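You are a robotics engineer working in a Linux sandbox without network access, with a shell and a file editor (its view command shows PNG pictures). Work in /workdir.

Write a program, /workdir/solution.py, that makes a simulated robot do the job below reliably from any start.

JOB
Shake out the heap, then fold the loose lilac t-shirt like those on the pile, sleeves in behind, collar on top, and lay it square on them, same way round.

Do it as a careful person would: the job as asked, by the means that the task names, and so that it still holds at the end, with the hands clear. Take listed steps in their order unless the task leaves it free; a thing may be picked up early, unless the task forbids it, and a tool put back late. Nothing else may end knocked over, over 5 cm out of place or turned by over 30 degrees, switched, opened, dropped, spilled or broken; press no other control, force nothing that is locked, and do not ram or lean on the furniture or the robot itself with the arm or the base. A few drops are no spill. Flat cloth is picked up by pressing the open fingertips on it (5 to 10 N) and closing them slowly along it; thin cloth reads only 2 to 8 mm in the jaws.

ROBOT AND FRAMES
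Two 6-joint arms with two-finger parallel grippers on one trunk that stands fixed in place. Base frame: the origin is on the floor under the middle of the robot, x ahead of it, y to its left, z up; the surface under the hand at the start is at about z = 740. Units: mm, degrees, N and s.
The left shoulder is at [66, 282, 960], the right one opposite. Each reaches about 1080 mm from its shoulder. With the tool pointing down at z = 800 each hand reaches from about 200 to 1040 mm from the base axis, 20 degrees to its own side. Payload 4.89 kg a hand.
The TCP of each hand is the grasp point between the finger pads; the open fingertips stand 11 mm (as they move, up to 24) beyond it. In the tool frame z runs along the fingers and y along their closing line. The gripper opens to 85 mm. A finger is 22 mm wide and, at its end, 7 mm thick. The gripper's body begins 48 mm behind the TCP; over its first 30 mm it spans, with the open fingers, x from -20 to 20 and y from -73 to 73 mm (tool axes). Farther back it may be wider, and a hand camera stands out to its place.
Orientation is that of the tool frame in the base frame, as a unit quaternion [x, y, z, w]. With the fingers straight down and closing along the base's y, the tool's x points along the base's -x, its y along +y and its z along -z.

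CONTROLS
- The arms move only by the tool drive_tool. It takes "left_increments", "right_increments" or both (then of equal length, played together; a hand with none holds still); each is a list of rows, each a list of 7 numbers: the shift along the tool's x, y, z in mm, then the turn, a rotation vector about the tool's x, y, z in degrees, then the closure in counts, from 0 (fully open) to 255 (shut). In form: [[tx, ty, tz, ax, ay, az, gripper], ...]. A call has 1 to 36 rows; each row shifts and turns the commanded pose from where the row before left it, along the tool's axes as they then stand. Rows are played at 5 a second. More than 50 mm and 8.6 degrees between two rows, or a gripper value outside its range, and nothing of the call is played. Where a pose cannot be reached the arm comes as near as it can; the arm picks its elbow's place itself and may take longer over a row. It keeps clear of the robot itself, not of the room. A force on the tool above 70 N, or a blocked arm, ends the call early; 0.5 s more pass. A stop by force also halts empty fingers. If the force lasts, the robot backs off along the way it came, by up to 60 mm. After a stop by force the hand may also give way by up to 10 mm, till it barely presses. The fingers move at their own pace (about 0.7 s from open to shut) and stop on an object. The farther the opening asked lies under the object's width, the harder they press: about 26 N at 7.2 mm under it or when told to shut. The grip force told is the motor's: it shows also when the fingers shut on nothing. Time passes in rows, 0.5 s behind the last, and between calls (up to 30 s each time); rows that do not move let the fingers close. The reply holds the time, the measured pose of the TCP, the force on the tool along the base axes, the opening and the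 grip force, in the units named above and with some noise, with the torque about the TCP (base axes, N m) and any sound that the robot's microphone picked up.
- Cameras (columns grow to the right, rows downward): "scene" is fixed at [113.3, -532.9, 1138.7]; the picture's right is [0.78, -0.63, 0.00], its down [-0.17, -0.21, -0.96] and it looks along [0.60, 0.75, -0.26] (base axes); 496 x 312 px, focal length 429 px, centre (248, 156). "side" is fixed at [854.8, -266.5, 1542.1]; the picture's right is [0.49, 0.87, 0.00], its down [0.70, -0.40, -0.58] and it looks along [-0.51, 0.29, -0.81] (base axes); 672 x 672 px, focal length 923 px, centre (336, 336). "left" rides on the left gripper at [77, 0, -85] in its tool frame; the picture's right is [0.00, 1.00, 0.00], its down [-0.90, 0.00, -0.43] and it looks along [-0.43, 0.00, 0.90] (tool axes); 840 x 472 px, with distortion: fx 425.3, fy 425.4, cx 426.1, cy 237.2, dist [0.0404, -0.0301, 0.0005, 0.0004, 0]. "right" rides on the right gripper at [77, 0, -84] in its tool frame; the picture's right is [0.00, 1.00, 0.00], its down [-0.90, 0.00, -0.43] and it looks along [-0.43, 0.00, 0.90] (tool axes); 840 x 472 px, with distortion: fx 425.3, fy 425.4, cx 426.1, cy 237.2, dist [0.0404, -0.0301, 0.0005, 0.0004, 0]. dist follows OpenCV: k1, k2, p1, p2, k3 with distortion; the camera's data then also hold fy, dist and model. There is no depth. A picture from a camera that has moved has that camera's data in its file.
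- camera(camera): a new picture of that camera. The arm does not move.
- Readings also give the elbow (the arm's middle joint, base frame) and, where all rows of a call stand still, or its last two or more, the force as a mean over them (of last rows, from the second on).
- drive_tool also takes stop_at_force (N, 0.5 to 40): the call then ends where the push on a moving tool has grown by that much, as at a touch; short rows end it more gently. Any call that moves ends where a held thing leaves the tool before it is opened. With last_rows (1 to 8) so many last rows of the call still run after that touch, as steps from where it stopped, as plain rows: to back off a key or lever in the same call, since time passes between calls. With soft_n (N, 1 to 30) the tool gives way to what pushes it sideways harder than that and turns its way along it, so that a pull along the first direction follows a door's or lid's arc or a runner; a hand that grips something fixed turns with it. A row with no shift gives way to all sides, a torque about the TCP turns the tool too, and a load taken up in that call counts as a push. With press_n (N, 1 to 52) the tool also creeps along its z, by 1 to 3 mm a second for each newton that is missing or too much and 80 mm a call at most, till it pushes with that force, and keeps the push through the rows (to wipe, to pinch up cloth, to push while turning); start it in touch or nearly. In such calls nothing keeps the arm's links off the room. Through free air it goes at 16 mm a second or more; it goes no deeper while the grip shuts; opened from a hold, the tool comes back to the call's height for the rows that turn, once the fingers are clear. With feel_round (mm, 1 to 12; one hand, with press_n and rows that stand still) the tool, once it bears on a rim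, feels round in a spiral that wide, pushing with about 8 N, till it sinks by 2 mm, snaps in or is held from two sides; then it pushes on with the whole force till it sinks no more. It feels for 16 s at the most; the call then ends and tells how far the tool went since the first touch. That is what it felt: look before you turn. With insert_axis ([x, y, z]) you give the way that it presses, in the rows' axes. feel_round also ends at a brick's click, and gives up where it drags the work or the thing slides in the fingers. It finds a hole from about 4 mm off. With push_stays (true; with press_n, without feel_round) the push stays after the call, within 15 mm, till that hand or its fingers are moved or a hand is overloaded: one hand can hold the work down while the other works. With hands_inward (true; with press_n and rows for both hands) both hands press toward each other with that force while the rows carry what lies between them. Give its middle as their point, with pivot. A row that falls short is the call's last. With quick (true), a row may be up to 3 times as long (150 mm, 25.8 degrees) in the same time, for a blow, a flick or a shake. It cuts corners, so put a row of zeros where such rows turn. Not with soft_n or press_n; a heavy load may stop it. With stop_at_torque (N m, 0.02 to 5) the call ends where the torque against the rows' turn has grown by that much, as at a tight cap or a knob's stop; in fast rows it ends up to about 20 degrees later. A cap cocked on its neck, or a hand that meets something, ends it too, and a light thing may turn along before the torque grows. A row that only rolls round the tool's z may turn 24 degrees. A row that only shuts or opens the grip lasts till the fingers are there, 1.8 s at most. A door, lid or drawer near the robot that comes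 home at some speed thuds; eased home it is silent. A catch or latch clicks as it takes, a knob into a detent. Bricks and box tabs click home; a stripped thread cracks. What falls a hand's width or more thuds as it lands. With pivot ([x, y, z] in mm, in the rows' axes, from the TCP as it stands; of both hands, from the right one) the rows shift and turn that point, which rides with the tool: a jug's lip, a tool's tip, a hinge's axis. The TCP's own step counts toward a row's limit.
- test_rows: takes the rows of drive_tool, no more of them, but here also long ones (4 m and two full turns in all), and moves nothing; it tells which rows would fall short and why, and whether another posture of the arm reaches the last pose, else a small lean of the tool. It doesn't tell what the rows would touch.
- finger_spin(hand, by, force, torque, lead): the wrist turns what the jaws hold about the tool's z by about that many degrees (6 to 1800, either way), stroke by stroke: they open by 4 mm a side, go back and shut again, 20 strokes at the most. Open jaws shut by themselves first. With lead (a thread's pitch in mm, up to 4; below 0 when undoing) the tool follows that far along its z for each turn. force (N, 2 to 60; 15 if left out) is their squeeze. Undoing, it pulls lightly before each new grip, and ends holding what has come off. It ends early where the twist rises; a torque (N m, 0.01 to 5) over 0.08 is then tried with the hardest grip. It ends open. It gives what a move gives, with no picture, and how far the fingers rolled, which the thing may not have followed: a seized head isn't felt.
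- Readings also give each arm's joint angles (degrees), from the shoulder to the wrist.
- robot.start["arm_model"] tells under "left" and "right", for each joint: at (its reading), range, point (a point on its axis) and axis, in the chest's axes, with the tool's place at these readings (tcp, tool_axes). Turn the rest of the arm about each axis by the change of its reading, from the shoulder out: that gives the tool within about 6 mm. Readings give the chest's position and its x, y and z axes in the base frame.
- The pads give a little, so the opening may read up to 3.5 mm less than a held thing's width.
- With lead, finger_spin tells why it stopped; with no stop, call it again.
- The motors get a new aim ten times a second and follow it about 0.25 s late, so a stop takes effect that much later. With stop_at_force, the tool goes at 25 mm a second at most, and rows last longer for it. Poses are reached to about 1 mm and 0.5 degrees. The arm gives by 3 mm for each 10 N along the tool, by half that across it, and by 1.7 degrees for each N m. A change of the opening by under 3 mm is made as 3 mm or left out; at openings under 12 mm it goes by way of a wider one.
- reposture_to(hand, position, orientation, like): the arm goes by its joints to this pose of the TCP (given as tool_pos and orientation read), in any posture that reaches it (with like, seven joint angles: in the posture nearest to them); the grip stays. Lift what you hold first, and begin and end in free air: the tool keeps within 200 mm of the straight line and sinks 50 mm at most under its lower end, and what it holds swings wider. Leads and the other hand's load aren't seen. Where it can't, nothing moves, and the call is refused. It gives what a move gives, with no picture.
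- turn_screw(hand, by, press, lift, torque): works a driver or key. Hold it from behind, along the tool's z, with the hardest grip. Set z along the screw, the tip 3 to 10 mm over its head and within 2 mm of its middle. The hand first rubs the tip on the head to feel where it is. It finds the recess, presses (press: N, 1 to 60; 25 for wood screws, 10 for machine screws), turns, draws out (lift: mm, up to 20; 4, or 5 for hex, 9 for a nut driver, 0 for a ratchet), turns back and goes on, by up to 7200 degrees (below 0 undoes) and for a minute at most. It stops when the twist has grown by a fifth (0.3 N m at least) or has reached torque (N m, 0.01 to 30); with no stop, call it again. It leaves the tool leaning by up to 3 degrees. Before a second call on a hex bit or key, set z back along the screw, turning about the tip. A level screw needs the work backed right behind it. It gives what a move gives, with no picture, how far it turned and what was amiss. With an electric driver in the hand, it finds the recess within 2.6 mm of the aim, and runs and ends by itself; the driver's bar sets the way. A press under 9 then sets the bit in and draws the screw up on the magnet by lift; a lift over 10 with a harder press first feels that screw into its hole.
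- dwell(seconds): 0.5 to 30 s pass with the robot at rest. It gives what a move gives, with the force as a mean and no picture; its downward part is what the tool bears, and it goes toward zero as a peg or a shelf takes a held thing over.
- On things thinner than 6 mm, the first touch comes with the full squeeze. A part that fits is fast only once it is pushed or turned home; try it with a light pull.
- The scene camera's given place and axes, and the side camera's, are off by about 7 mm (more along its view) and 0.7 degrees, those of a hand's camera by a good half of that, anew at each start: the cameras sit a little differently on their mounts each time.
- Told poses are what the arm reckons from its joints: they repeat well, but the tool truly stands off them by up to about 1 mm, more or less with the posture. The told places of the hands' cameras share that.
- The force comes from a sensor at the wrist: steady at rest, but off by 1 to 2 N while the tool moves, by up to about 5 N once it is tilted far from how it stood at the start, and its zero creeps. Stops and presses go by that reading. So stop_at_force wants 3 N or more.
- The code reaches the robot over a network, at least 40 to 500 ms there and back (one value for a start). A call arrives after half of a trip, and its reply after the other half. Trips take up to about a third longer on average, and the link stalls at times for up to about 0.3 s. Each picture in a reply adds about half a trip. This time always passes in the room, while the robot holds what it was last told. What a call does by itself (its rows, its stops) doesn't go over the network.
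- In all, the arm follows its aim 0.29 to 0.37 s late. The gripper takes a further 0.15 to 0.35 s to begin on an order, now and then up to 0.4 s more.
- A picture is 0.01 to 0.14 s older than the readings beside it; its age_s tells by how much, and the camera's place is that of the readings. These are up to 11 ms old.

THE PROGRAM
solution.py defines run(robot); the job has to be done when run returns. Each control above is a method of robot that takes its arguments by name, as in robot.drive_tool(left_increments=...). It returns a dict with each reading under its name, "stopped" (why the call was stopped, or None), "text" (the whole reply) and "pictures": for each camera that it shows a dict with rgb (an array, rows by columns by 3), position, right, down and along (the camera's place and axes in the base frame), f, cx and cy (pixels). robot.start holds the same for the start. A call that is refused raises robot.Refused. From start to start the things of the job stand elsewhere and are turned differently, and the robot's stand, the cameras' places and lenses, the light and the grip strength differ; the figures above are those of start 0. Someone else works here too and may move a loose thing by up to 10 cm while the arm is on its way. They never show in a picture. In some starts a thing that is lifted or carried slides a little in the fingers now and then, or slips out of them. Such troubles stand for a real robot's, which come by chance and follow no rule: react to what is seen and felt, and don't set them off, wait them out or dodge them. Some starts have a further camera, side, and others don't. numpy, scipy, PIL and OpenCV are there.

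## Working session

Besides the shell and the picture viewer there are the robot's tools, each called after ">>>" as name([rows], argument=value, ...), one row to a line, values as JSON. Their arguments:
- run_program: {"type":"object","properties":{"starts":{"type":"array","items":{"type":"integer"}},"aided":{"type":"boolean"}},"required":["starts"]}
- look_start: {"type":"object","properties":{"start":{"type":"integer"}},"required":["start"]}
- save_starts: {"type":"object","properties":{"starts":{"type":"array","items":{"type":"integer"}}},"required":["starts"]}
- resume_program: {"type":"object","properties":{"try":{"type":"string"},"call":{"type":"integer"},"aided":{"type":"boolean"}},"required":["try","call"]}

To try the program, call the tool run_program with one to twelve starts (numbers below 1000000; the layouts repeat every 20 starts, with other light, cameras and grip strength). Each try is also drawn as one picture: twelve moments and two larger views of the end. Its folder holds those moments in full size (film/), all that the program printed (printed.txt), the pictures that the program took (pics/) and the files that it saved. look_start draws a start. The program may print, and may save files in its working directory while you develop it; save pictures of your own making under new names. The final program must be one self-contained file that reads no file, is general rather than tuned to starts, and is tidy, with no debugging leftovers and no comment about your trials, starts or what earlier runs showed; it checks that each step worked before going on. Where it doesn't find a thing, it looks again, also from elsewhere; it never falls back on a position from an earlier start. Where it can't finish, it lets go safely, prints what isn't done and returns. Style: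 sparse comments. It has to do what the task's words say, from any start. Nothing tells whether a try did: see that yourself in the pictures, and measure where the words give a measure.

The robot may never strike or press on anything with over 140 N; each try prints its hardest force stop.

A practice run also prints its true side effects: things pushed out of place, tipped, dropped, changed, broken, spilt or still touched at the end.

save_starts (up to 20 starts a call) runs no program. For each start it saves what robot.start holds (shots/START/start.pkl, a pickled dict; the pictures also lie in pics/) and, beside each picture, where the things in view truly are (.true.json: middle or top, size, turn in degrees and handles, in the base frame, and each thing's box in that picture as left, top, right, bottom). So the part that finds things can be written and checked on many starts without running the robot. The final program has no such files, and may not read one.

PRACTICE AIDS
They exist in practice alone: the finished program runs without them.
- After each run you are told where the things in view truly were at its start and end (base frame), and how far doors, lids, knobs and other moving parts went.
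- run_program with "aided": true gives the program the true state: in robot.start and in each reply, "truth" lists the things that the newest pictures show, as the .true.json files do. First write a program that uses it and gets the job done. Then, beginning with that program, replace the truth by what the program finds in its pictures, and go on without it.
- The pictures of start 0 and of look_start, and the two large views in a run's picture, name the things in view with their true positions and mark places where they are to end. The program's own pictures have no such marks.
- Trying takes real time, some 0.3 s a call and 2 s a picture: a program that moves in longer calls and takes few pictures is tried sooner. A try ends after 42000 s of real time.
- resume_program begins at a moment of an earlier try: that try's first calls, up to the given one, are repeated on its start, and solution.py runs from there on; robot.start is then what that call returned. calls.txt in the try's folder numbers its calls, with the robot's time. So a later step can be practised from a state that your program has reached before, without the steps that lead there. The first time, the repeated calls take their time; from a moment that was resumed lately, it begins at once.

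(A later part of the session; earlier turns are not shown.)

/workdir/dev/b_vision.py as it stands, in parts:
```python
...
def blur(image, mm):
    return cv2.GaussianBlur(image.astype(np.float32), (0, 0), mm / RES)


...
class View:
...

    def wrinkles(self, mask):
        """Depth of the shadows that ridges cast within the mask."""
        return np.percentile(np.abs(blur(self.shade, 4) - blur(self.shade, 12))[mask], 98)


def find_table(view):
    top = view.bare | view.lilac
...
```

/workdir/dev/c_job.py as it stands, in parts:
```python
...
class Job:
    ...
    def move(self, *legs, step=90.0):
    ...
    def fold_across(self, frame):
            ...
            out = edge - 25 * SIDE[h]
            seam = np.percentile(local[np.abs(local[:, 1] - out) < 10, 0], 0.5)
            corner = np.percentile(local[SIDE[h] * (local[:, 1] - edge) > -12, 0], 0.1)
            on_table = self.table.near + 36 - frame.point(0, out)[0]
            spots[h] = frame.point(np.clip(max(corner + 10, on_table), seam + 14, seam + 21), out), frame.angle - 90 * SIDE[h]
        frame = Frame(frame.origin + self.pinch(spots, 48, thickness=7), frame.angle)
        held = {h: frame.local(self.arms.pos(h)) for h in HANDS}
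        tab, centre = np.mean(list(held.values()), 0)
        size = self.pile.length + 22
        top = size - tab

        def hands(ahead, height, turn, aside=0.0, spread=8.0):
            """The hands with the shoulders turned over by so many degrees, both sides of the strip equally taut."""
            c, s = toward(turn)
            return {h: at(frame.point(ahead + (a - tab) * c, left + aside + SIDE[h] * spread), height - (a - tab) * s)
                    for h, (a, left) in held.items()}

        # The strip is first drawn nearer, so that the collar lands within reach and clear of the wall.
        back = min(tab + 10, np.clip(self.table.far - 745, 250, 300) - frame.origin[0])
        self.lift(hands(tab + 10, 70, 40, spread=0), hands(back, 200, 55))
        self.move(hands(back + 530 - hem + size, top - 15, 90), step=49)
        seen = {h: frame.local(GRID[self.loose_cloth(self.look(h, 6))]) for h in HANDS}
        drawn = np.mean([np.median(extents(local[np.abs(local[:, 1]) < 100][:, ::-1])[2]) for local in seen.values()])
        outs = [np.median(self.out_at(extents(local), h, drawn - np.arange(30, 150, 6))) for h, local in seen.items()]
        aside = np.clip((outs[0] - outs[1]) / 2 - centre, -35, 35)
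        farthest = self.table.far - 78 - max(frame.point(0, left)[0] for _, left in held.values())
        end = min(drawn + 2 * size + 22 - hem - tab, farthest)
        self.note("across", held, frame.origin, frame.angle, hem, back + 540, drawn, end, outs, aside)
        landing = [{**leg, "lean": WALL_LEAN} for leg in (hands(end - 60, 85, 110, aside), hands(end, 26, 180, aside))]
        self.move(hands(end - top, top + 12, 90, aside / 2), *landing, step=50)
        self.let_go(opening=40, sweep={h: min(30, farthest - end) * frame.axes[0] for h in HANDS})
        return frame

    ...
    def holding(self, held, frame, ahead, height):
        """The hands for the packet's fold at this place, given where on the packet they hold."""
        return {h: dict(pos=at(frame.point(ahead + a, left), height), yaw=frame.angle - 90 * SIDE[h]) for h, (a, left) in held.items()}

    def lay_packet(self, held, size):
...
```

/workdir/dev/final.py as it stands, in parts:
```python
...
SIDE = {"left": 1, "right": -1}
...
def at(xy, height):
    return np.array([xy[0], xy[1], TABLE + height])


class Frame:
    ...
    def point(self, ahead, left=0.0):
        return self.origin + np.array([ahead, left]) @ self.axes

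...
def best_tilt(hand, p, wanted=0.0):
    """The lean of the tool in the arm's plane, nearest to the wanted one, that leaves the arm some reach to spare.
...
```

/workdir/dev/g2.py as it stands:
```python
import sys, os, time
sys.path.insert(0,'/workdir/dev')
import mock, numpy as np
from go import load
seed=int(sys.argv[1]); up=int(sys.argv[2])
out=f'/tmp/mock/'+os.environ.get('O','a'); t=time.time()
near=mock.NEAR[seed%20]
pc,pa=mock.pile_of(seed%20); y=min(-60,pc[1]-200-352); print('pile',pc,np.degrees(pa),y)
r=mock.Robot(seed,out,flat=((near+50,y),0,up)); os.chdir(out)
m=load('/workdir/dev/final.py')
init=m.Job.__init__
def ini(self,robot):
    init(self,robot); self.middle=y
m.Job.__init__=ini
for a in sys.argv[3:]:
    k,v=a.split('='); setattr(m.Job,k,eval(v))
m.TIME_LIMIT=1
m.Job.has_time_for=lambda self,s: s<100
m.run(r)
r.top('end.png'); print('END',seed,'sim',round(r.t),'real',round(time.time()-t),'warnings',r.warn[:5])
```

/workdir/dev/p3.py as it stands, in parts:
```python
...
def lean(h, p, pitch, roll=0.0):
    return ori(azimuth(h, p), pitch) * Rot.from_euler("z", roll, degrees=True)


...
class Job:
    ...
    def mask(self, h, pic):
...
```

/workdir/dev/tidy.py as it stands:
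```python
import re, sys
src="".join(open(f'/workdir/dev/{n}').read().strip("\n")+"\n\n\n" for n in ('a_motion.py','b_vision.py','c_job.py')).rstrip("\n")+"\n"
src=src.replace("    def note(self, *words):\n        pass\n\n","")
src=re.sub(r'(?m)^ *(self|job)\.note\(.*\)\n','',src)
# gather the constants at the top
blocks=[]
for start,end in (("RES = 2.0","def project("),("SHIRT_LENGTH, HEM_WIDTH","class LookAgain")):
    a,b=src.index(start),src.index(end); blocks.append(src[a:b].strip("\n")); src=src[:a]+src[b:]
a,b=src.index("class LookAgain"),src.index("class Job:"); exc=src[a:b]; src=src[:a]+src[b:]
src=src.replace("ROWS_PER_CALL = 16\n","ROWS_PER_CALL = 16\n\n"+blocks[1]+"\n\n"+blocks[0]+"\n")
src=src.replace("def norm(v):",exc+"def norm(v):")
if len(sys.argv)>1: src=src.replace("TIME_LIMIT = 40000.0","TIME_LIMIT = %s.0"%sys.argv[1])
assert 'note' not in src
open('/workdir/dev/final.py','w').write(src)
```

View /workdir/dev/m.png

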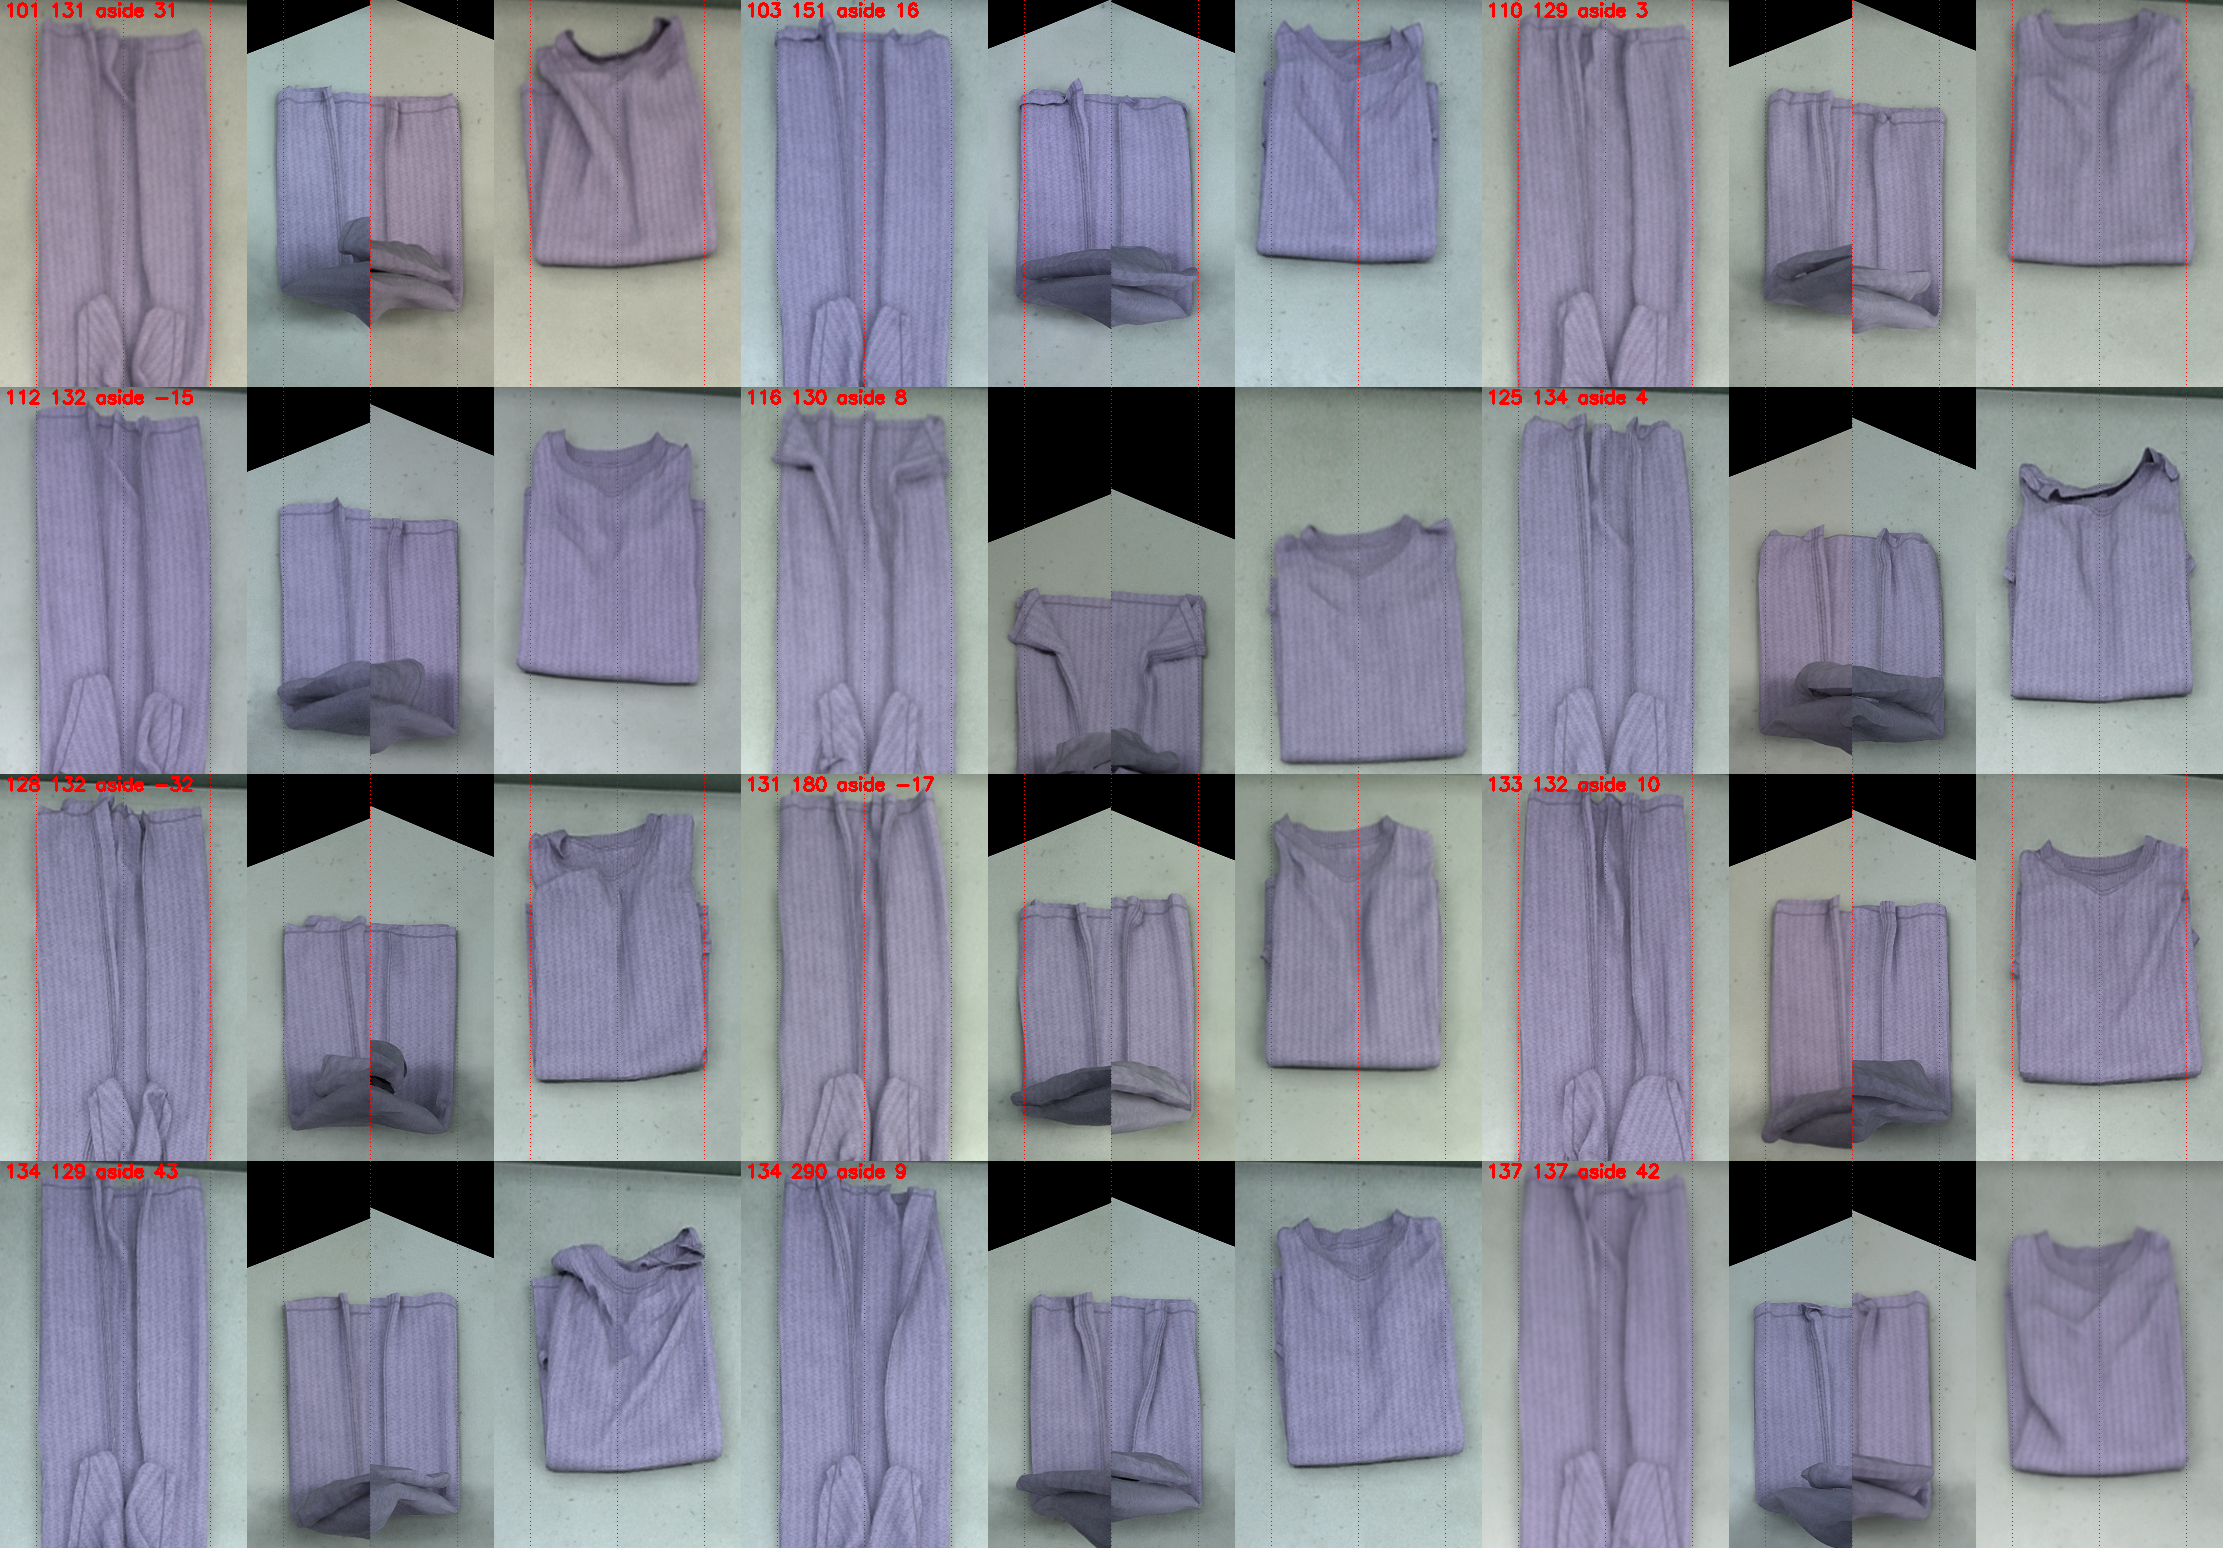

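```bash
cd /workdir/dev; cp b_vision.py b_vision_027.py; python3 - <<'EOF'
def sub(f, pairs):
    s=open(f).read()
    for a,b in pairs:
        assert s.count(a)==1,(a,s.count(a))
        s=s.replace(a,b)
    open(f,'w').write(s)
sub('b_vision.py',[
('''    def wrinkles(self, mask):
        """Depth of the shadows that ridges cast within the mask."""
        return np.percentile(np.abs(blur(self.shade, 4) - blur(self.shade, 12))[mask], 98)
''','''    def wrinkles(self, mask):
        """Depth of the shadows that broad ridges and sharp pleats cast within the mask."""
        ridges = np.abs(blur(self.shade, 4) - blur(self.shade, 12))
        pleats = blur(self.shade, 7) - blur(self.shade, 3)
        return max(np.percentile(ridges[mask], 98), 1.1 * np.percentile(pleats[mask], 99.5))
''')])
sub('c_job.py',[
("        size = self.pile.length + 22\n","        size = self.pile.length + 25\n"),
("        end = min(drawn + 2 * size + 22 - hem - tab, farthest)\n","        fold = drawn + size + 22 - hem\n        end = min(fold + top - 19, farthest)\n"),
("(hands(end - 60, 85, 110, aside),","(hands(end - 54, 85, 110, aside),"),
("self.move(hands(end - top, top + 12, 90, aside / 2),","self.move(hands(fold, top + 12, 90, aside / 2),"),
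("""        return {h: dict(pos=at(frame.point(ahead + a, left), height), yaw=frame.angle - 90 * SIDE[h]) for h, (a, left) in held.items()}
""","""        right = at(frame.point(ahead + held["right"][0], held["right"][1]), height)
        # The fold is kept taut; a hand that leans far does that by itself.
        spread = np.interp(best_tilt("right", right, self.arms.lean["right"])[0], [25, 50], [3, 0])
        return {h: dict(pos=at(frame.point(ahead + a, left + SIDE[h] * spread), height), yaw=frame.angle - 90 * SIDE[h])
                for h, (a, left) in held.items()}
"""),
])
EOF
./mk.sh; python3 tidy.py 19600; (O=a python3 g1.py 8 1 > g_a.txt 2>&1 & O=b python3 g2.py 14 1 > g_b.txt 2>&1 & python3 q6.py > g_c.txt; wait); cut -c1-90 g_c.txt;  for k in a b; do grep -E "across|END|setback|Error|done|lies|hanging|packet" g_$k.txt | cut -c1-230; done
```

```text
_start22 158 [ 3. 24. -0. 16.] con 0.106 aside 11 [0.07  0.066 0.054 0.041]
_start35 158 [ 7. 12. -6. 20.] con 0.103 aside 14 [0.038 0.03  0.027 0.023]
_start38 159 [10. 14.  1. -3.] con 0.120 aside 41 [0.042 0.031 0.027 0.025]
_start46 161 [ 7. 15.  1.  6.] con 0.110 aside 28 [0.04  0.028 0.024 0.021]
_start47 157 [ 6. 13.  8. 12.] con 0.124 aside 27 [0.032 0.026 0.022 0.02 ]
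_start41 276 [ 2. 17.  8. -4.] con 0.099 aside -19 [0.049 0.043 0.035 0.029]
_start44 284 [15.  2. -1. -4.] con 0.100 aside -3 [0.093 0.087 0.067 0.05 ]
_start49 158 [16. -4.  1.  5.] con 0.106 aside 0 [0.04  0.037 0.03  0.025]
_start50 198 [ 3. -5.  4.  9.] con 0.115 aside -32 [0.102 0.04  0.033 0.03 ]
_start76 166 [ 2. 19. 16. 16.] con 0.097 aside 24 [0.099 0.093 0.073 0.057]
start101 158 [ 2. 18. 11.  4.] con 0.096 aside 31 [0.064 0.057 0.05  0.035]
start101 416 [ 0. 41. 53.  5.] con 0.072 aside -28 [0.331 0.331 0.251 0.172]
start103 178 [-0.  3. 12.  2.] con 0.111 aside 16 [0.041 0.031 0.027 0.022]
start107 171 [27. -5. 79. 27.] con 0.020 aside 39 [0.205 0.191 0.15  0.1  ]
start110 155 [11.  4.  8. 19.] con 0.100 aside 3 [0.04  0.031 0.027 0.023]
start112 158 [ 1. -2. 11. 20.] con 0.107 aside -15 [0.036 0.029 0.024 0.019]
start116 156 [ 1. 10.  6.  9.] con 0.110 aside 8 [0.031 0.025 0.021 0.018]
start125 160 [ 9.  1.  3. 11.] con 0.090 aside 4 [0.035 0.032 0.026 0.021]
start128 158 [ 4. -3. 11. 17.] con 0.103 aside -32 [0.07  0.071 0.056 0.043]
start131 205 [ 4.  8.  7. 10.] con 0.093 aside -17 [0.046 0.035 0.03  0.026]
start133 158 [-1.  2.  4. 19.] con 0.090 aside 10 [0.048 0.038 0.033 0.025]
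start134 155 [-1. 19. 13.  4.] con 0.098 aside 43 [0.053 0.033 0.029 0.023]
start134 315 [ 3. 11.  7.  1.] con 0.107 aside 9 [0.031 0.028 0.021 0.019]
start137 163 [ 2. 20.  5. 14.] con 0.102 aside 42 [0.077 0.067 0.057 0.044]
59 t84 r88 across {l:[26.2 96.3] r:[ 34.8 -94.6]} [271.3 -76. ] 1.94 654 519 483 541 [123 123] -0.801 | l [ 492. 36. 1068.] gap 3.2 grip 26 F [-0.1 -1.6 -0.3] r [ 499. -171. 1060.] gap 3.2 grip 26 F [-0. 2. -0.6]
65 t93 r94 packet 348 0.0607 [ 69. 130. 146. 148. 148. 143. 139. 135. 128. 100.] [ -77. -144. -146. -146. -145. -143. -141. -137. -118. -106.] [19. 11. 3. -0. -4. -4. -2. 1. 5. 13.]
81 t117 r123 hanging {l:[32.2 79.6] r:[ 39.2 -93.5]} 348 0 0 [4. 8.] | l [ 738. 476. 1149.] gap 3.2 grip 26 F [-0.7 -2.4 -0.7] r [ 734. 301. 1148.] gap 3.2 grip 26 F [ 1.8 4.1 -1.4]
90 t127 r139 setback it sticks out over the pile | 
END 8 sim 128 awake 62 real 140 warnings 0
Not done: the shirt does not lie neatly folded on the pile (it sticks out over the pile).
END 14 sim 127 real 139 warnings []
```

```bash
cd /workdir/dev; ls -la final*.py ../solution.py; grep -n "TIME_LIMIT" final.py | head; wc -l final.py
```

```text
-rw-r--r-- 1 agent agent 54415 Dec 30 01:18 ../solution.py
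-rw-r--r-- 1 agent agent 54878 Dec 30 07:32 final.py
-rw-r--r-- 1 agent agent 53360 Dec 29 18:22 final_025.py
-rw-r--r-- 1 agent agent 54415 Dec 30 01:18 final_027.py
21:TIME_LIMIT = 19600.0
464:        return spent * (1 + robot_seconds / max(self.arms.now["clock"], 30)) < TIME_LIMIT
1096 final.py
```

```bash
cd /workdir/dev; grep -n "time_for\|TIME_LIMIT\|time\.time\|monotonic" final.py; sed -n 450,470p final.py; diff final_027.py final.py
```

```text
21:TIME_LIMIT = 19600.0
456:        self.began = time.monotonic()
462:    def has_time_for(self, robot_seconds):
463:        spent = time.monotonic() - self.began
464:        return spent * (1 + robot_seconds / max(self.arms.now["clock"], 30)) < TIME_LIMIT
468:        if self.has_time_for(330):
513:        if not self.has_time_for(60):
1045:        if flaw and self.has_time_for(330):
    return max(fits)


class Job:
    def __init__(self, robot):
        self.robot, self.arms = robot, Arms(robot)
        self.began = time.monotonic()
        self.white = {}
        self.table = self.pile = self.view = self.shirt = self.low_cloth = None
        self.laid = self.crossing = None
        self.middle, self.half_body, self.may_shift, self.flat_lays, self.touched = -80.0, HEM_WIDTH / 2, 30, 0, True

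    def has_time_for(self, robot_seconds):
        spent = time.monotonic() - self.began
        return spent * (1 + robot_seconds / max(self.arms.now["clock"], 30)) < TIME_LIMIT

    def doubt(self, why):
        """Starts afresh over a flaw, if there is time for that."""
        if self.has_time_for(330):
            raise Setback(why)

21c21
< TIME_LIMIT = 19000.0
---
> TIME_LIMIT = 19600.0
314,315c314,317
<         """Depth of the shadows that ridges cast within the mask."""
<         return np.percentile(np.abs(blur(self.shade, 4) - blur(self.shade, 12))[mask], 98)
---
>         """Depth of the shadows that broad ridges and sharp pleats cast within the mask."""
>         ridges = np.abs(blur(self.shade, 4) - blur(self.shade, 12))
>         pleats = blur(self.shade, 7) - blur(self.shade, 3)
>         return max(np.percentile(ridges[mask], 98), 1.1 * np.percentile(pleats[mask], 99.5))
919c921
<         size = self.pile.length + 22
---
>         size = self.pile.length + 25
937,939c939,942
<         end = min(drawn + 2 * size + 22 - hem - tab, farthest)
<         landing = [{**leg, "lean": WALL_LEAN} for leg in (hands(end - 60, 85, 110, aside), hands(end, 26, 180, aside))]
<         self.move(hands(end - top, top + 12, 90, aside / 2), *landing, step=50)
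---
>         fold = drawn + size + 22 - hem
>         end = min(fold + top - 19, farthest)
>         landing = [{**leg, "lean": WALL_LEAN} for leg in (hands(end - 54, 85, 110, aside), hands(end, 26, 180, aside))]
>         self.move(hands(fold, top + 12, 90, aside / 2), *landing, step=50)
971c974,978
<         return {h: dict(pos=at(frame.point(ahead + a, left), height), yaw=frame.angle - 90 * SIDE[h]) for h, (a, left) in held.items()}
---
>         right = at(frame.point(ahead + held["right"][0], held["right"][1]), height)
>         # The fold is kept taut; a hand that leans far does that by itself.
>         spread = np.interp(best_tilt("right", right, self.arms.lean["right"])[0], [25, 50], [3, 0])
>         return {h: dict(pos=at(frame.point(ahead + a, left + SIDE[h] * spread), height), yaw=frame.angle - 90 * SIDE[h])
>                 for h, (a, left) in held.items()}
```

```bash
cd /workdir/dev; sed -n 960,1096p final.py
```

```text
        for h in HANDS:
            left = SIDE[h] * (self.out_at(edges, h, fold + 50) - 44)
            spots[h] = frame.point(np.interp(left, across, near) + 18, left), frame.angle - 90 * SIDE[h]
        shift = self.pinch(spots, 60, thickness=10, force=7, least=4.2)
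        return Frame(frame.point(fold) + shift, frame.angle), collar - fold

    def onto_pile(self, frame):
        frame, size = self.take_packet(frame)
        held = {h: frame.local(self.arms.pos(h)) for h in HANDS}
        self.lift(*[self.holding(held, frame, *leg) for leg in ((20, 60), (0.55 * size, 0.65 * size), (0.8 * size, size + 65))])
        self.lay_packet(held, size)

    def holding(self, held, frame, ahead, height):
        """The hands for the packet's fold at this place, given where on the packet they hold."""
        right = at(frame.point(ahead + held["right"][0], held["right"][1]), height)
        # The fold is kept taut; a hand that leans far does that by itself.
        spread = np.interp(best_tilt("right", right, self.arms.lean["right"])[0], [25, 50], [3, 0])
        return {h: dict(pos=at(frame.point(ahead + a, left + SIDE[h] * spread), height), yaw=frame.angle - 90 * SIDE[h])
                for h, (a, left) in held.items()}

    def lay_packet(self, held, size):
        """Lands the collar beyond the pile's far edge and draws the packet toward the robot until it covers the pile."""
        hang = size - 14
        high, wanted = PILE_HEIGHT + hang + 34, hang + 60

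        def plan():
            """Where the fold is to lie, how far the hands can go beyond that, and the run-up for a swing that makes up the rest."""
            goal, reach = Frame(self.pile.frame.point((self.pile.length - size) / 2 + 10, -3), self.pile.frame.angle), wanted
            while best_tilt("right", self.holding(held, goal, reach, high)["right"]["pos"])[1] < 8:
                reach -= 4
            run_up = min(3 * (wanted - reach), 330) * (wanted - reach > 60)
            tilt = best_tilt("right", self.holding(held, goal, reach, high)["right"]["pos"])[0]
            self.arms.lean["right"] = max(tilt, PILE_LEAN)
            self.move({**self.holding(held, goal, reach - run_up, high), "step": 48}, {"rows": 2})
            return goal, reach, run_up

        goal, reach, run_up = plan()
        shift = shift_between(self.look("left", 30), footprint(self.pile, 0), self.pile.frame.point(10, self.pile.width / 2 - 10))
        if norm(shift) > 30 and not run_up:
            self.pile = self.pile._replace(frame=Frame(self.pile.frame.origin + shift, self.pile.frame.angle))
            goal, reach, run_up = plan()
        if run_up:
            legs = [{**self.holding(held, goal, reach - share * run_up, high - drop), "step": 145}
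                    for share, drop in ((0.6, 0), (0.2, 0), (0, 0), (0, 20), (0, 160))]
        else:
            legs = [self.holding(held, goal, reach - 8, high - 50)]
        self.move(*legs, self.holding(held, goal, min(reach - 20, 0.55 * hang), PILE_HEIGHT + 0.47 * hang), step=44)
        self.arms.lean["right"] = PILE_LEAN
        self.move(self.holding(held, goal, 48, PILE_HEIGHT + 48), self.holding(held, goal, 0, PILE_HEIGHT + 16), step=36)
        self.let_go(opening=60)
        self.move(self.holding(held, goal, 8, PILE_HEIGHT + 55), self.holding(held, goal, 90, PILE_HEIGHT + 140))

    def flaw_on_pile(self):
        """Looks at the pile from above; returns what is amiss with the shirt on it, if anything."""
        pile = self.pile
        middle = pile.frame.point(pile.length / 2)
        self.overlook(middle[0] - 135, middle[1], -200, 470)
        self.view = self.look("left", 48)
        found = patches(self.view.lilac)
        if not found:
            raise Setback("the pile is not in view")
        self.shirt = max(found, key=lambda patch: (patch & footprint(pile, 0)).sum())
        local = pile.frame.local(GRID[self.shirt]) - [pile.length / 2, 0]
        beyond = np.abs(np.percentile(local, [0.1, 99.9], axis=0)) - [pile.length / 2, pile.width / 2]
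        contrast, aside = neckline(self.view, Frame(pile.frame.point(pile.length + 10), pile.frame.angle + 180))
        chest = (np.abs(pile.frame.local(GRID) - [130, 0]) < 100).all(-1)
        if (beyond > [31, 26]).any() or (beyond.sum(0) > [40, 31]).any():
            return "it sticks out over the pile"
        if contrast < 0.05 or abs(aside) > 34:
            return "its collar does not show in the middle"
        if self.view.wrinkles(chest) > 0.058:
            return "it is wrinkled"
        return None

    def take_off_pile(self):
        place = self.pile.frame.point(70, 0)
        self.pinch({"left": (place, self.pile.frame.angle - 90)}, 50, thickness=12, force=5, check=False)
        self.move({"left": self.arms.pos("left") + [0, 0, 480]}, step=60)

    def attempt(self):
        frame = self.open_out()
        for step, height in ((self.fold_left, 4), (self.fold_right, 6), (self.turn_in, 8), (self.turn_in, 8),
                             (self.fold_across, 8), (self.onto_pile, 18)):
            frame = self.on_fresh_look(step, frame, height)
        flaw = self.flaw_on_pile()
        if flaw and self.has_time_for(330):
            self.take_off_pile()
            raise Setback(flaw)
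        return flaw

    def recover(self):
        """Lets go after a setback, unless the shirt hangs from the right hand; from the left it is laid out in a line."""
        arms, self.laid, self.touched = self.arms, None, True
        hanging = [h for h in HANDS if arms.holds(h) and arms.pos(h)[2] > TABLE + 170][-1:]
        self.let_go([h for h in HANDS if h not in hanging], 60)
        if hanging == ["left"]:
            x, y = self.table.near + 240, min(120, self.pile_edge() - 90)
            height = max(arms.pos("left")[2] - TABLE, 450)
            self.move({"left": arms.pos("left") + [0, 0, 60], "right": dict(pos=at((x - 120, -620), height), yaw=0, opening=WIDE)},
                      {"left": dict(pos=at((x, y), height), yaw=-30)}, {"left": at((x, y), 900)}, {"rows": 4},
                      {"left": at((x - 80, y - 540), 50), "right": at((x - 120, -700), 450)}, step=70)
            self.let_go(["left"], 60)
            self.middle = y - 270

    def stand_clear(self):
        """Sets down whatever hangs from the hands, lets go and lifts them."""
        arms = self.arms
        lowered = {h: at(arms.pos(h), 120) for h in HANDS if arms.holds(h) and arms.pos(h)[2] > TABLE + 130}
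        if lowered:
            arms.go(lowered, step=48)
        self.let_go(opening=WIDE)
        legs = self.rising()
        if legs:
            arms.go(*legs)


def run(robot):
    job, undone = Job(robot), "the pile or the table was not found"
    for tries in range(6):
        try:
            if not (job.table and job.pile or job.find_places()):
                break
            if tries:
                job.recover()
            undone = job.attempt()
            break
        except Setback as setback:
            undone = str(setback)
            print(f"Setback: {undone}.")
        except OutOfTime:
            undone = "time ran out"
            break
    if undone:
        job.stand_clear()
        print(f"Not done: the shirt does not lie neatly folded on the pile ({undone}).")
    else:
        print("The shirt lies folded on the pile.")
```

```bash
cd /workdir/dev; python3 tidy.py 19200; cp final.py final_028.py; cp final.py ../solution.py; cd ..; python3 -c "import solution; print(solution.TIME_LIMIT)"
```

```text
19200.0
```

>>> run_program(starts=[142,146,149,155,158,160])

```text
start 142: the program ran to its end; ended at 736 s after 346 calls; force stops 0; side effects: none; picture: runs/028_start142/film.png
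truly, at the start (base frame, mm): lilac t-shirt middle [566.0, 58.0, 784.0], its own corners (two of the hem, then the upper outer ends) [[660.0, 66.0, 744.0], [556.0, 39.0, 742.0], [646.0, 183.0, 752.0], [635.0, -2.0, 741.0]], the middle of its top edge [457.0, 89.0, 745.0], 12% lying open; folded lilac t-shirt middle [636.0, 452.0, 769.0], turned -76.0 degrees; folded lilac t-shirt middle [648.0, 464.0, 749.0], turned -79.0 degrees
truly, at the end (base frame, mm): lilac t-shirt middle [588.0, 446.0, 791.0], its own corners (two of the hem, then the upper outer ends) [[721.0, 545.0, 790.0], [697.0, 445.0, 791.0], [717.0, 385.0, 790.0], [670.0, 560.0, 789.0]], the middle of its top edge [755.0, 502.0, 781.0], 31% lying open
Setback: it sticks out over the pile.
Not done: the shirt does not lie neatly folded on the pile (it sticks out over the pile).

start 146: the program ran to its end; ended at 274 s after 128 calls; force stops 0; side effects: none; picture: runs/028_start146/film.png
truly, at the start (base frame, mm): lilac t-shirt middle [500.0, 52.0, 784.0], its own corners (two of the hem, then the upper outer ends) [[406.0, 44.0, 744.0], [510.0, 71.0, 742.0], [419.0, -73.0, 752.0], [431.0, 112.0, 741.0]], the middle of its top edge [609.0, 21.0, 745.0], 12% lying open; folded lilac t-shirt middle [550.0, 405.0, 769.0], turned -102.0 degrees; folded lilac t-shirt middle [565.0, 409.0, 749.0], turned -105.0 degrees
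truly, at the end (base frame, mm): lilac t-shirt middle [545.0, 410.0, 793.0], its own corners (two of the hem, then the upper outer ends) [[687.0, 445.0, 787.0], [640.0, 394.0, 797.0], [615.0, 311.0, 789.0], [637.0, 473.0, 788.0]], the middle of its top edge [718.0, 351.0, 781.0], 28% lying open
The shirt lies folded on the pile.

start 149: the program ran to its end; ended at 274 s after 127 calls; force stops 0; side effects: none; picture: runs/028_start149/film.png
truly, at the start (base frame, mm): lilac t-shirt middle [500.0, 52.0, 784.0], its own corners (two of the hem, then the upper outer ends) [[406.0, 44.0, 744.0], [510.0, 71.0, 742.0], [419.0, -73.0, 752.0], [431.0, 112.0, 741.0]], the middle of its top edge [609.0, 21.0, 745.0], 12% lying open; folded lilac t-shirt middle [531.0, 342.0, 769.0], turned -103.0 degrees; folded lilac t-shirt middle [547.0, 346.0, 749.0], turned -106.0 degrees
truly, at the end (base frame, mm): lilac t-shirt middle [515.0, 335.0, 793.0], its own corners (two of the hem, then the upper outer ends) [[643.0, 358.0, 799.0], [617.0, 287.0, 787.0], [597.0, 226.0, 795.0], [605.0, 408.0, 788.0]], the middle of its top edge [690.0, 274.0, 781.0], 29% lying open
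The shirt lies folded on the pile.

start 155: the program ran to its end; ended at 686 s after 296 calls; force stops 0; side effects: none; picture: runs/028_start155/film.png
truly, at the start (base frame, mm): lilac t-shirt middle [566.0, 57.0, 784.0], its own corners (two of the hem, then the upper outer ends) [[660.0, 65.0, 744.0], [556.0, 39.0, 742.0], [647.0, 183.0, 752.0], [635.0, -2.0, 741.0]], the middle of its top edge [457.0, 89.0, 745.0], 12% lying open; folded lilac t-shirt middle [557.0, 509.0, 769.0], turned -87.0 degrees; folded lilac t-shirt middle [573.0, 516.0, 749.0], turned -90.0 degrees
truly, at the end (base frame, mm): lilac t-shirt middle [530.0, -52.0, 747.0], its own corners (two of the hem, then the upper outer ends) [[708.0, -231.0, 742.0], [426.0, -471.0, 751.0], [756.0, -86.0, 743.0], [555.0, 252.0, 742.0]], the middle of its top edge [530.0, 211.0, 765.0], 55% lying open; folded lilac t-shirt middle [557.0, 509.0, 769.0], turned -87.0 degrees; folded lilac t-shirt middle [573.0, 516.0, 749.0], turned -90.0 degrees
Setback: it is wrinkled.
Setback: the shirt slipped out of the fingers.
Not done: the shirt does not lie neatly folded on the pile (time ran out).

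start 158: the program ran to its end; ended at 312 s after 127 calls; force stops 0; side effects: none; picture: runs/028_start158/film.png
truly, at the start (base frame, mm): lilac t-shirt middle [566.0, 58.0, 784.0], its own corners (two of the hem, then the upper outer ends) [[660.0, 66.0, 744.0], [556.0, 39.0, 742.0], [646.0, 183.0, 752.0], [635.0, -2.0, 741.0]], the middle of its top edge [457.0, 89.0, 745.0], 12% lying open; folded lilac t-shirt middle [638.0, 449.0, 769.0], turned -82.0 degrees
truly, at the end (base frame, mm): lilac t-shirt middle [630.0, 444.0, 791.0], its own corners (two of the hem, then the upper outer ends) [[751.0, 531.0, 789.0], [752.0, 455.0, 796.0], [754.0, 414.0, 789.0], [703.0, 540.0, 789.0]], the middle of its top edge [806.0, 466.0, 781.0], 29% lying open
The shirt lies folded on the pile.

start 160: the program ran to its end; ended at 255 s after 127 calls; force stops 0; side effects: none; picture: runs/028_start160/film.png
truly, at the start (base frame, mm): lilac t-shirt middle [500.0, 52.0, 784.0], its own corners (two of the hem, then the upper outer ends) [[406.0, 44.0, 744.0], [510.0, 71.0, 742.0], [419.0, -73.0, 752.0], [431.0, 112.0, 741.0]], the middle of its top edge [609.0, 21.0, 745.0], 12% lying open; folded lilac t-shirt middle [497.0, 445.0, 769.0], turned -93.0 degrees; folded lilac t-shirt middle [513.0, 444.0, 749.0], turned -96.0 degrees
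truly, at the end (base frame, mm): lilac t-shirt middle [487.0, 448.0, 792.0], its own corners (two of the hem, then the upper outer ends) [[604.0, 498.0, 795.0], [567.0, 418.0, 798.0], [594.0, 360.0, 787.0], [570.0, 507.0, 788.0]], the middle of its top edge [666.0, 454.0, 781.0], 29% lying open
The shirt lies folded on the pile.
```

```bash
cd /workdir/dev; python3 fin.py ../runs/028_start*; for d in ../runs/028_start*; do echo $d; cat $d/printed.txt; done; cat fin.py; cat q6.py
```

```text
../runs/028_start142
Setback: it sticks out over the pile.
Not done: the shirt does not lie neatly folded on the pile (it sticks out over the pile).
../runs/028_start146
The shirt lies folded on the pile.
../runs/028_start149
The shirt lies folded on the pile.
../runs/028_start155
Setback: it is wrinkled.
Setback: the shirt slipped out of the fingers.
Not done: the shirt does not lie neatly folded on the pile (time ran out).
../runs/028_start158
The shirt lies folded on the pile.
../runs/028_start160
The shirt lies folded on the pile.
import sys, glob, re, json, numpy as np, cv2
from o1 import *
def pile_truth(layout):
    j=json.load(open(sorted(glob.glob(f'/workdir/shots/{layout}/pics/*true.json'))[0]))
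    best=None
    for f in glob.glob(f'/workdir/shots/{layout}/pics/*true.json'):
        j=json.load(open(f)); 
        for t in (j if isinstance(j,list) else j.get('things',j.get('truth'))):
            if t['name'].startswith('folded'):
                c=t.get('middle') or t.get('centre')
                if best is None or c[2]>best[0][2]: best=(c,t)
    return best
def top(f,fr,z,res=1.0,L=480,W=400):
    box=L==480
    p=load(f)
    A,B=np.meshgrid(np.arange(L/2,-L/2,-res),np.arange(W/2,-W/2,-res),indexing='ij')
    P=fr.origin+np.dstack([A,B])@fr.axes
    uv=project(p,np.dstack([P,np.full(A.shape,z)])).astype(np.float32)
    im=cv2.remap(np.ascontiguousarray(p['rgb'][...,::-1]),uv[...,0],uv[...,1],cv2.INTER_CUBIC)
    g=im.astype(np.float32); im=np.clip((g-g.mean())*1.8+150,0,255).astype(np.uint8)
    for m,col in ((0,(0,200,0)),(15,(0,200,255)),(25,(0,0,255)))*box:
        l,w=186+m,143+m
        for s in (-1,1):
            im[int((L/2+s*l)/res),int((W/2-w)/res):int((W/2+w)/res):3]=col
            im[int((L/2-l)/res):int((L/2+l)/res):3,int((W/2+s*w)/res)]=col
    im[::8,int(W/2/res)]=(255,0,0)
    return im
if __name__=='__main__':
    tiles=[]
    for d in sys.argv[1:]:
        s=int(d.split('start')[-1].strip('/')); c,t=pile_truth(s%20)
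        txt=open(d+'/printed.txt').read()
        m=re.findall(r'inspect .*? \[([-\d. ]+)\] ([-\d.e]+) (\d+) (\d+)',txt)
        if m:
            o=np.array(m[-1][0].split(),float); fr=Frame(o,float(m[-1][1])); fr=Frame(fr.point(float(m[-1][2])/2),fr.angle)
            print(s,'true',c,t.get('turn',t.get('turned')),'seen',fr.origin.round(),fr.angle, 'seen in true frame',fr.local(np.array(c)).round())
        ang=[v for k,v in t.items() if 'turn' in k or 'yaw' in k][0]+90
        fr=Frame(c[:2],ang)
        for f in sorted(glob.glob(d+'/pics/*_left.png')):
            p=load(f)
            if abs(p['position'][2]-1319)<12 and norm(p['position'][:2]-np.array(c[:2])+[212,0])<40:
                im=top(f,fr,798); cv2.putText(im,str(s)+' '+f[-12:-9],(4,16),0,0.6,(0,0,0),2); tiles.append(im)
    while len(tiles)%3: tiles.append(np.zeros_like(tiles[0]))
    cv2.imwrite('m.png',np.vstack([np.hstack(tiles[i:i+3]) for i in range(0,len(tiles),3)]))
import sys, glob, numpy as np, cv2
from o1 import load
from final import *
import fin
out=[]
for d in sorted(glob.glob('../runs/02[01357]_start*')):
    s=int(d.split('start')[-1]); c,t=fin.pile_truth(s%20)
    fs=sorted(glob.glob(d+'/pics/*_left.png')); pile=None; white=None
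    for f in fs:
        p=load(f)
        if pile is None and p['position'][2]>1400:
            v=View(p,30); white=v.white; pile=find_pile(v)
        if pile is not None and abs(p['position'][2]-1319)<12 and norm(p['position'][:2]-np.array(c[:2])+[212,0])<40:
            v=View(p,48,white); L=pile.frame.local(GRID)
            shirt=max(patches(v.lilac),key=lambda m:(m&footprint(pile,0)).sum())
            local=pile.frame.local(GRID[shirt])-[pile.length/2,0]
            beyond=np.abs(np.percentile(local,[0.1,99.9],axis=0))-[pile.length/2,pile.width/2]
            con,aside=neckline(v,Frame(pile.frame.point(pile.length+10),pile.frame.angle+180))
            chest=(np.abs(L-[130,0])<100).all(-1); mid=(np.abs(L-[150,0])<[85,95]).all(-1)
            dog=lambda a,b:blur(v.shade,a)-blur(v.shade,b)
            g=np.hypot(*np.gradient(blur(v.shade,3.5)))
            m=[v.wrinkles(chest),np.percentile(-dog(3,7)[mid],99.5),np.percentile(-dog(4,8)[mid],99.3),np.percentile(g[mid],99.3)]
            print(d[-8:],f[-12:-9],beyond.round().ravel(),'con %.3f aside %d'%(con,aside),np.round(m,3))
```

View /workdir/dev/m.png

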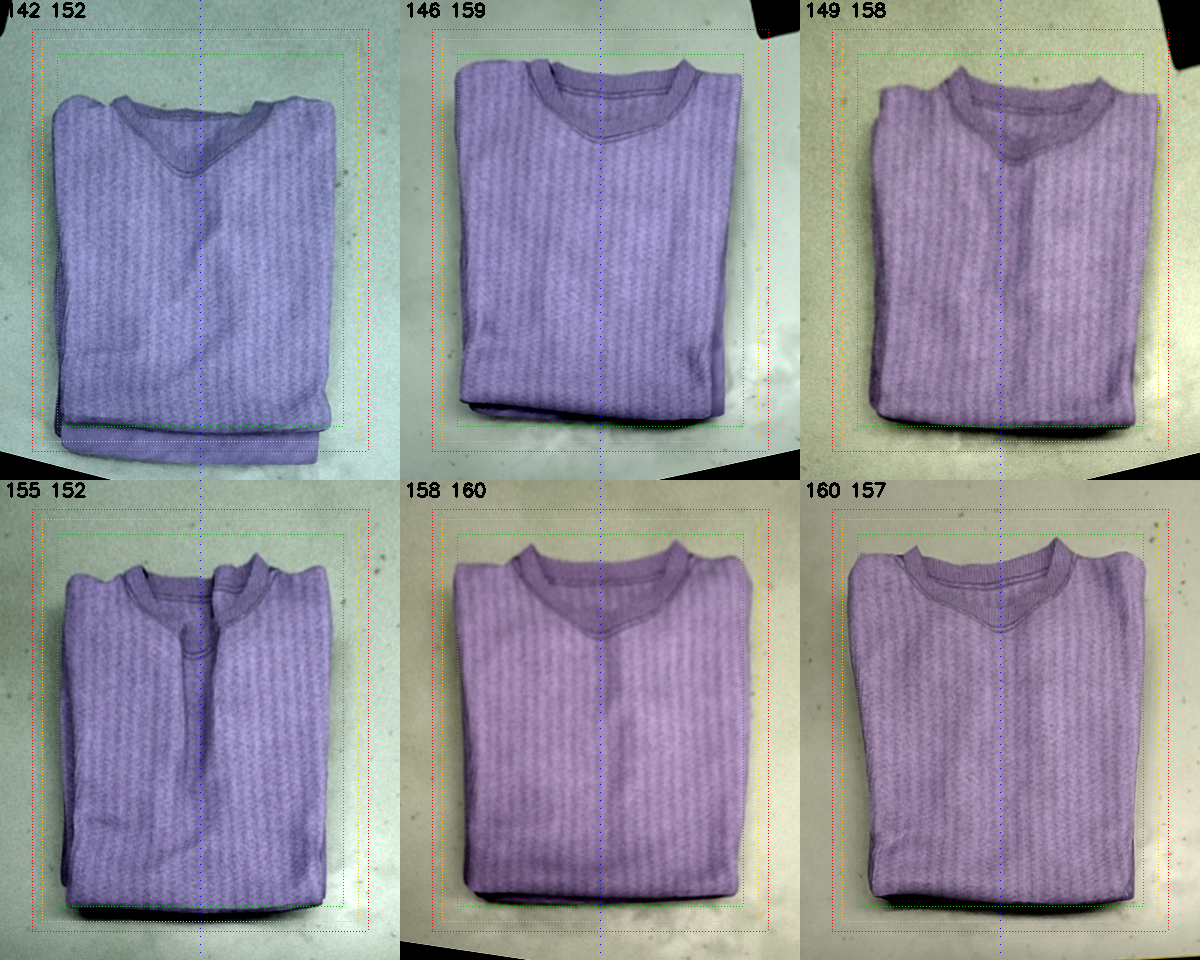

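```bash
cd /workdir/dev; sed -i 's/02\[01357\]/02[578]/' q6.py; timeout 400 python3 q6.py
```

```text
start101 158 [ 2. 18. 11.  4.] con 0.096 aside 31 [0.064 0.057 0.05  0.035]
start101 416 [ 0. 41. 53.  5.] con 0.072 aside -28 [0.331 0.331 0.251 0.172]
start103 178 [-0.  3. 12.  2.] con 0.111 aside 16 [0.041 0.031 0.027 0.022]
start107 171 [27. -5. 79. 27.] con 0.020 aside 39 [0.205 0.191 0.15  0.1  ]
start110 155 [11.  4.  8. 19.] con 0.100 aside 3 [0.04  0.031 0.027 0.023]
start112 158 [ 1. -2. 11. 20.] con 0.107 aside -15 [0.036 0.029 0.024 0.019]
start116 156 [ 1. 10.  6.  9.] con 0.110 aside 8 [0.031 0.025 0.021 0.018]
start125 160 [ 9.  1.  3. 11.] con 0.090 aside 4 [0.035 0.032 0.026 0.021]
start128 158 [ 4. -3. 11. 17.] con 0.103 aside -32 [0.07  0.071 0.056 0.043]
start131 205 [ 4.  8.  7. 10.] con 0.093 aside -17 [0.046 0.035 0.03  0.026]
start133 158 [-1.  2.  4. 19.] con 0.090 aside 10 [0.048 0.038 0.033 0.025]
start134 155 [-1. 19. 13.  4.] con 0.098 aside 43 [0.053 0.033 0.029 0.023]
start134 315 [ 3. 11.  7.  1.] con 0.107 aside 9 [0.031 0.028 0.021 0.019]
start137 163 [ 2. 20.  5. 14.] con 0.102 aside 42 [0.077 0.067 0.057 0.044]
start142 152 [ 34.   0. -14.   9.] con 0.101 aside -4 [0.042 0.04  0.034 0.029]
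start146 159 [-1.  6. 11.  4.] con 0.108 aside 16 [0.034 0.023 0.019 0.017]
start149 158 [ 1. 19.  7. -7.] con 0.111 aside 24 [0.036 0.031 0.029 0.022]
start155 152 [ 6. -2. -1.  0.] con 0.109 aside -3 [0.088 0.081 0.072 0.055]
start158 160 [-2. 14.  7.  5.] con 0.111 aside 15 [0.034 0.026 0.024 0.019]
start160 157 [-2.  5. 12. 17.] con 0.101 aside 0 [0.033 0.024 0.018 0.018]
```

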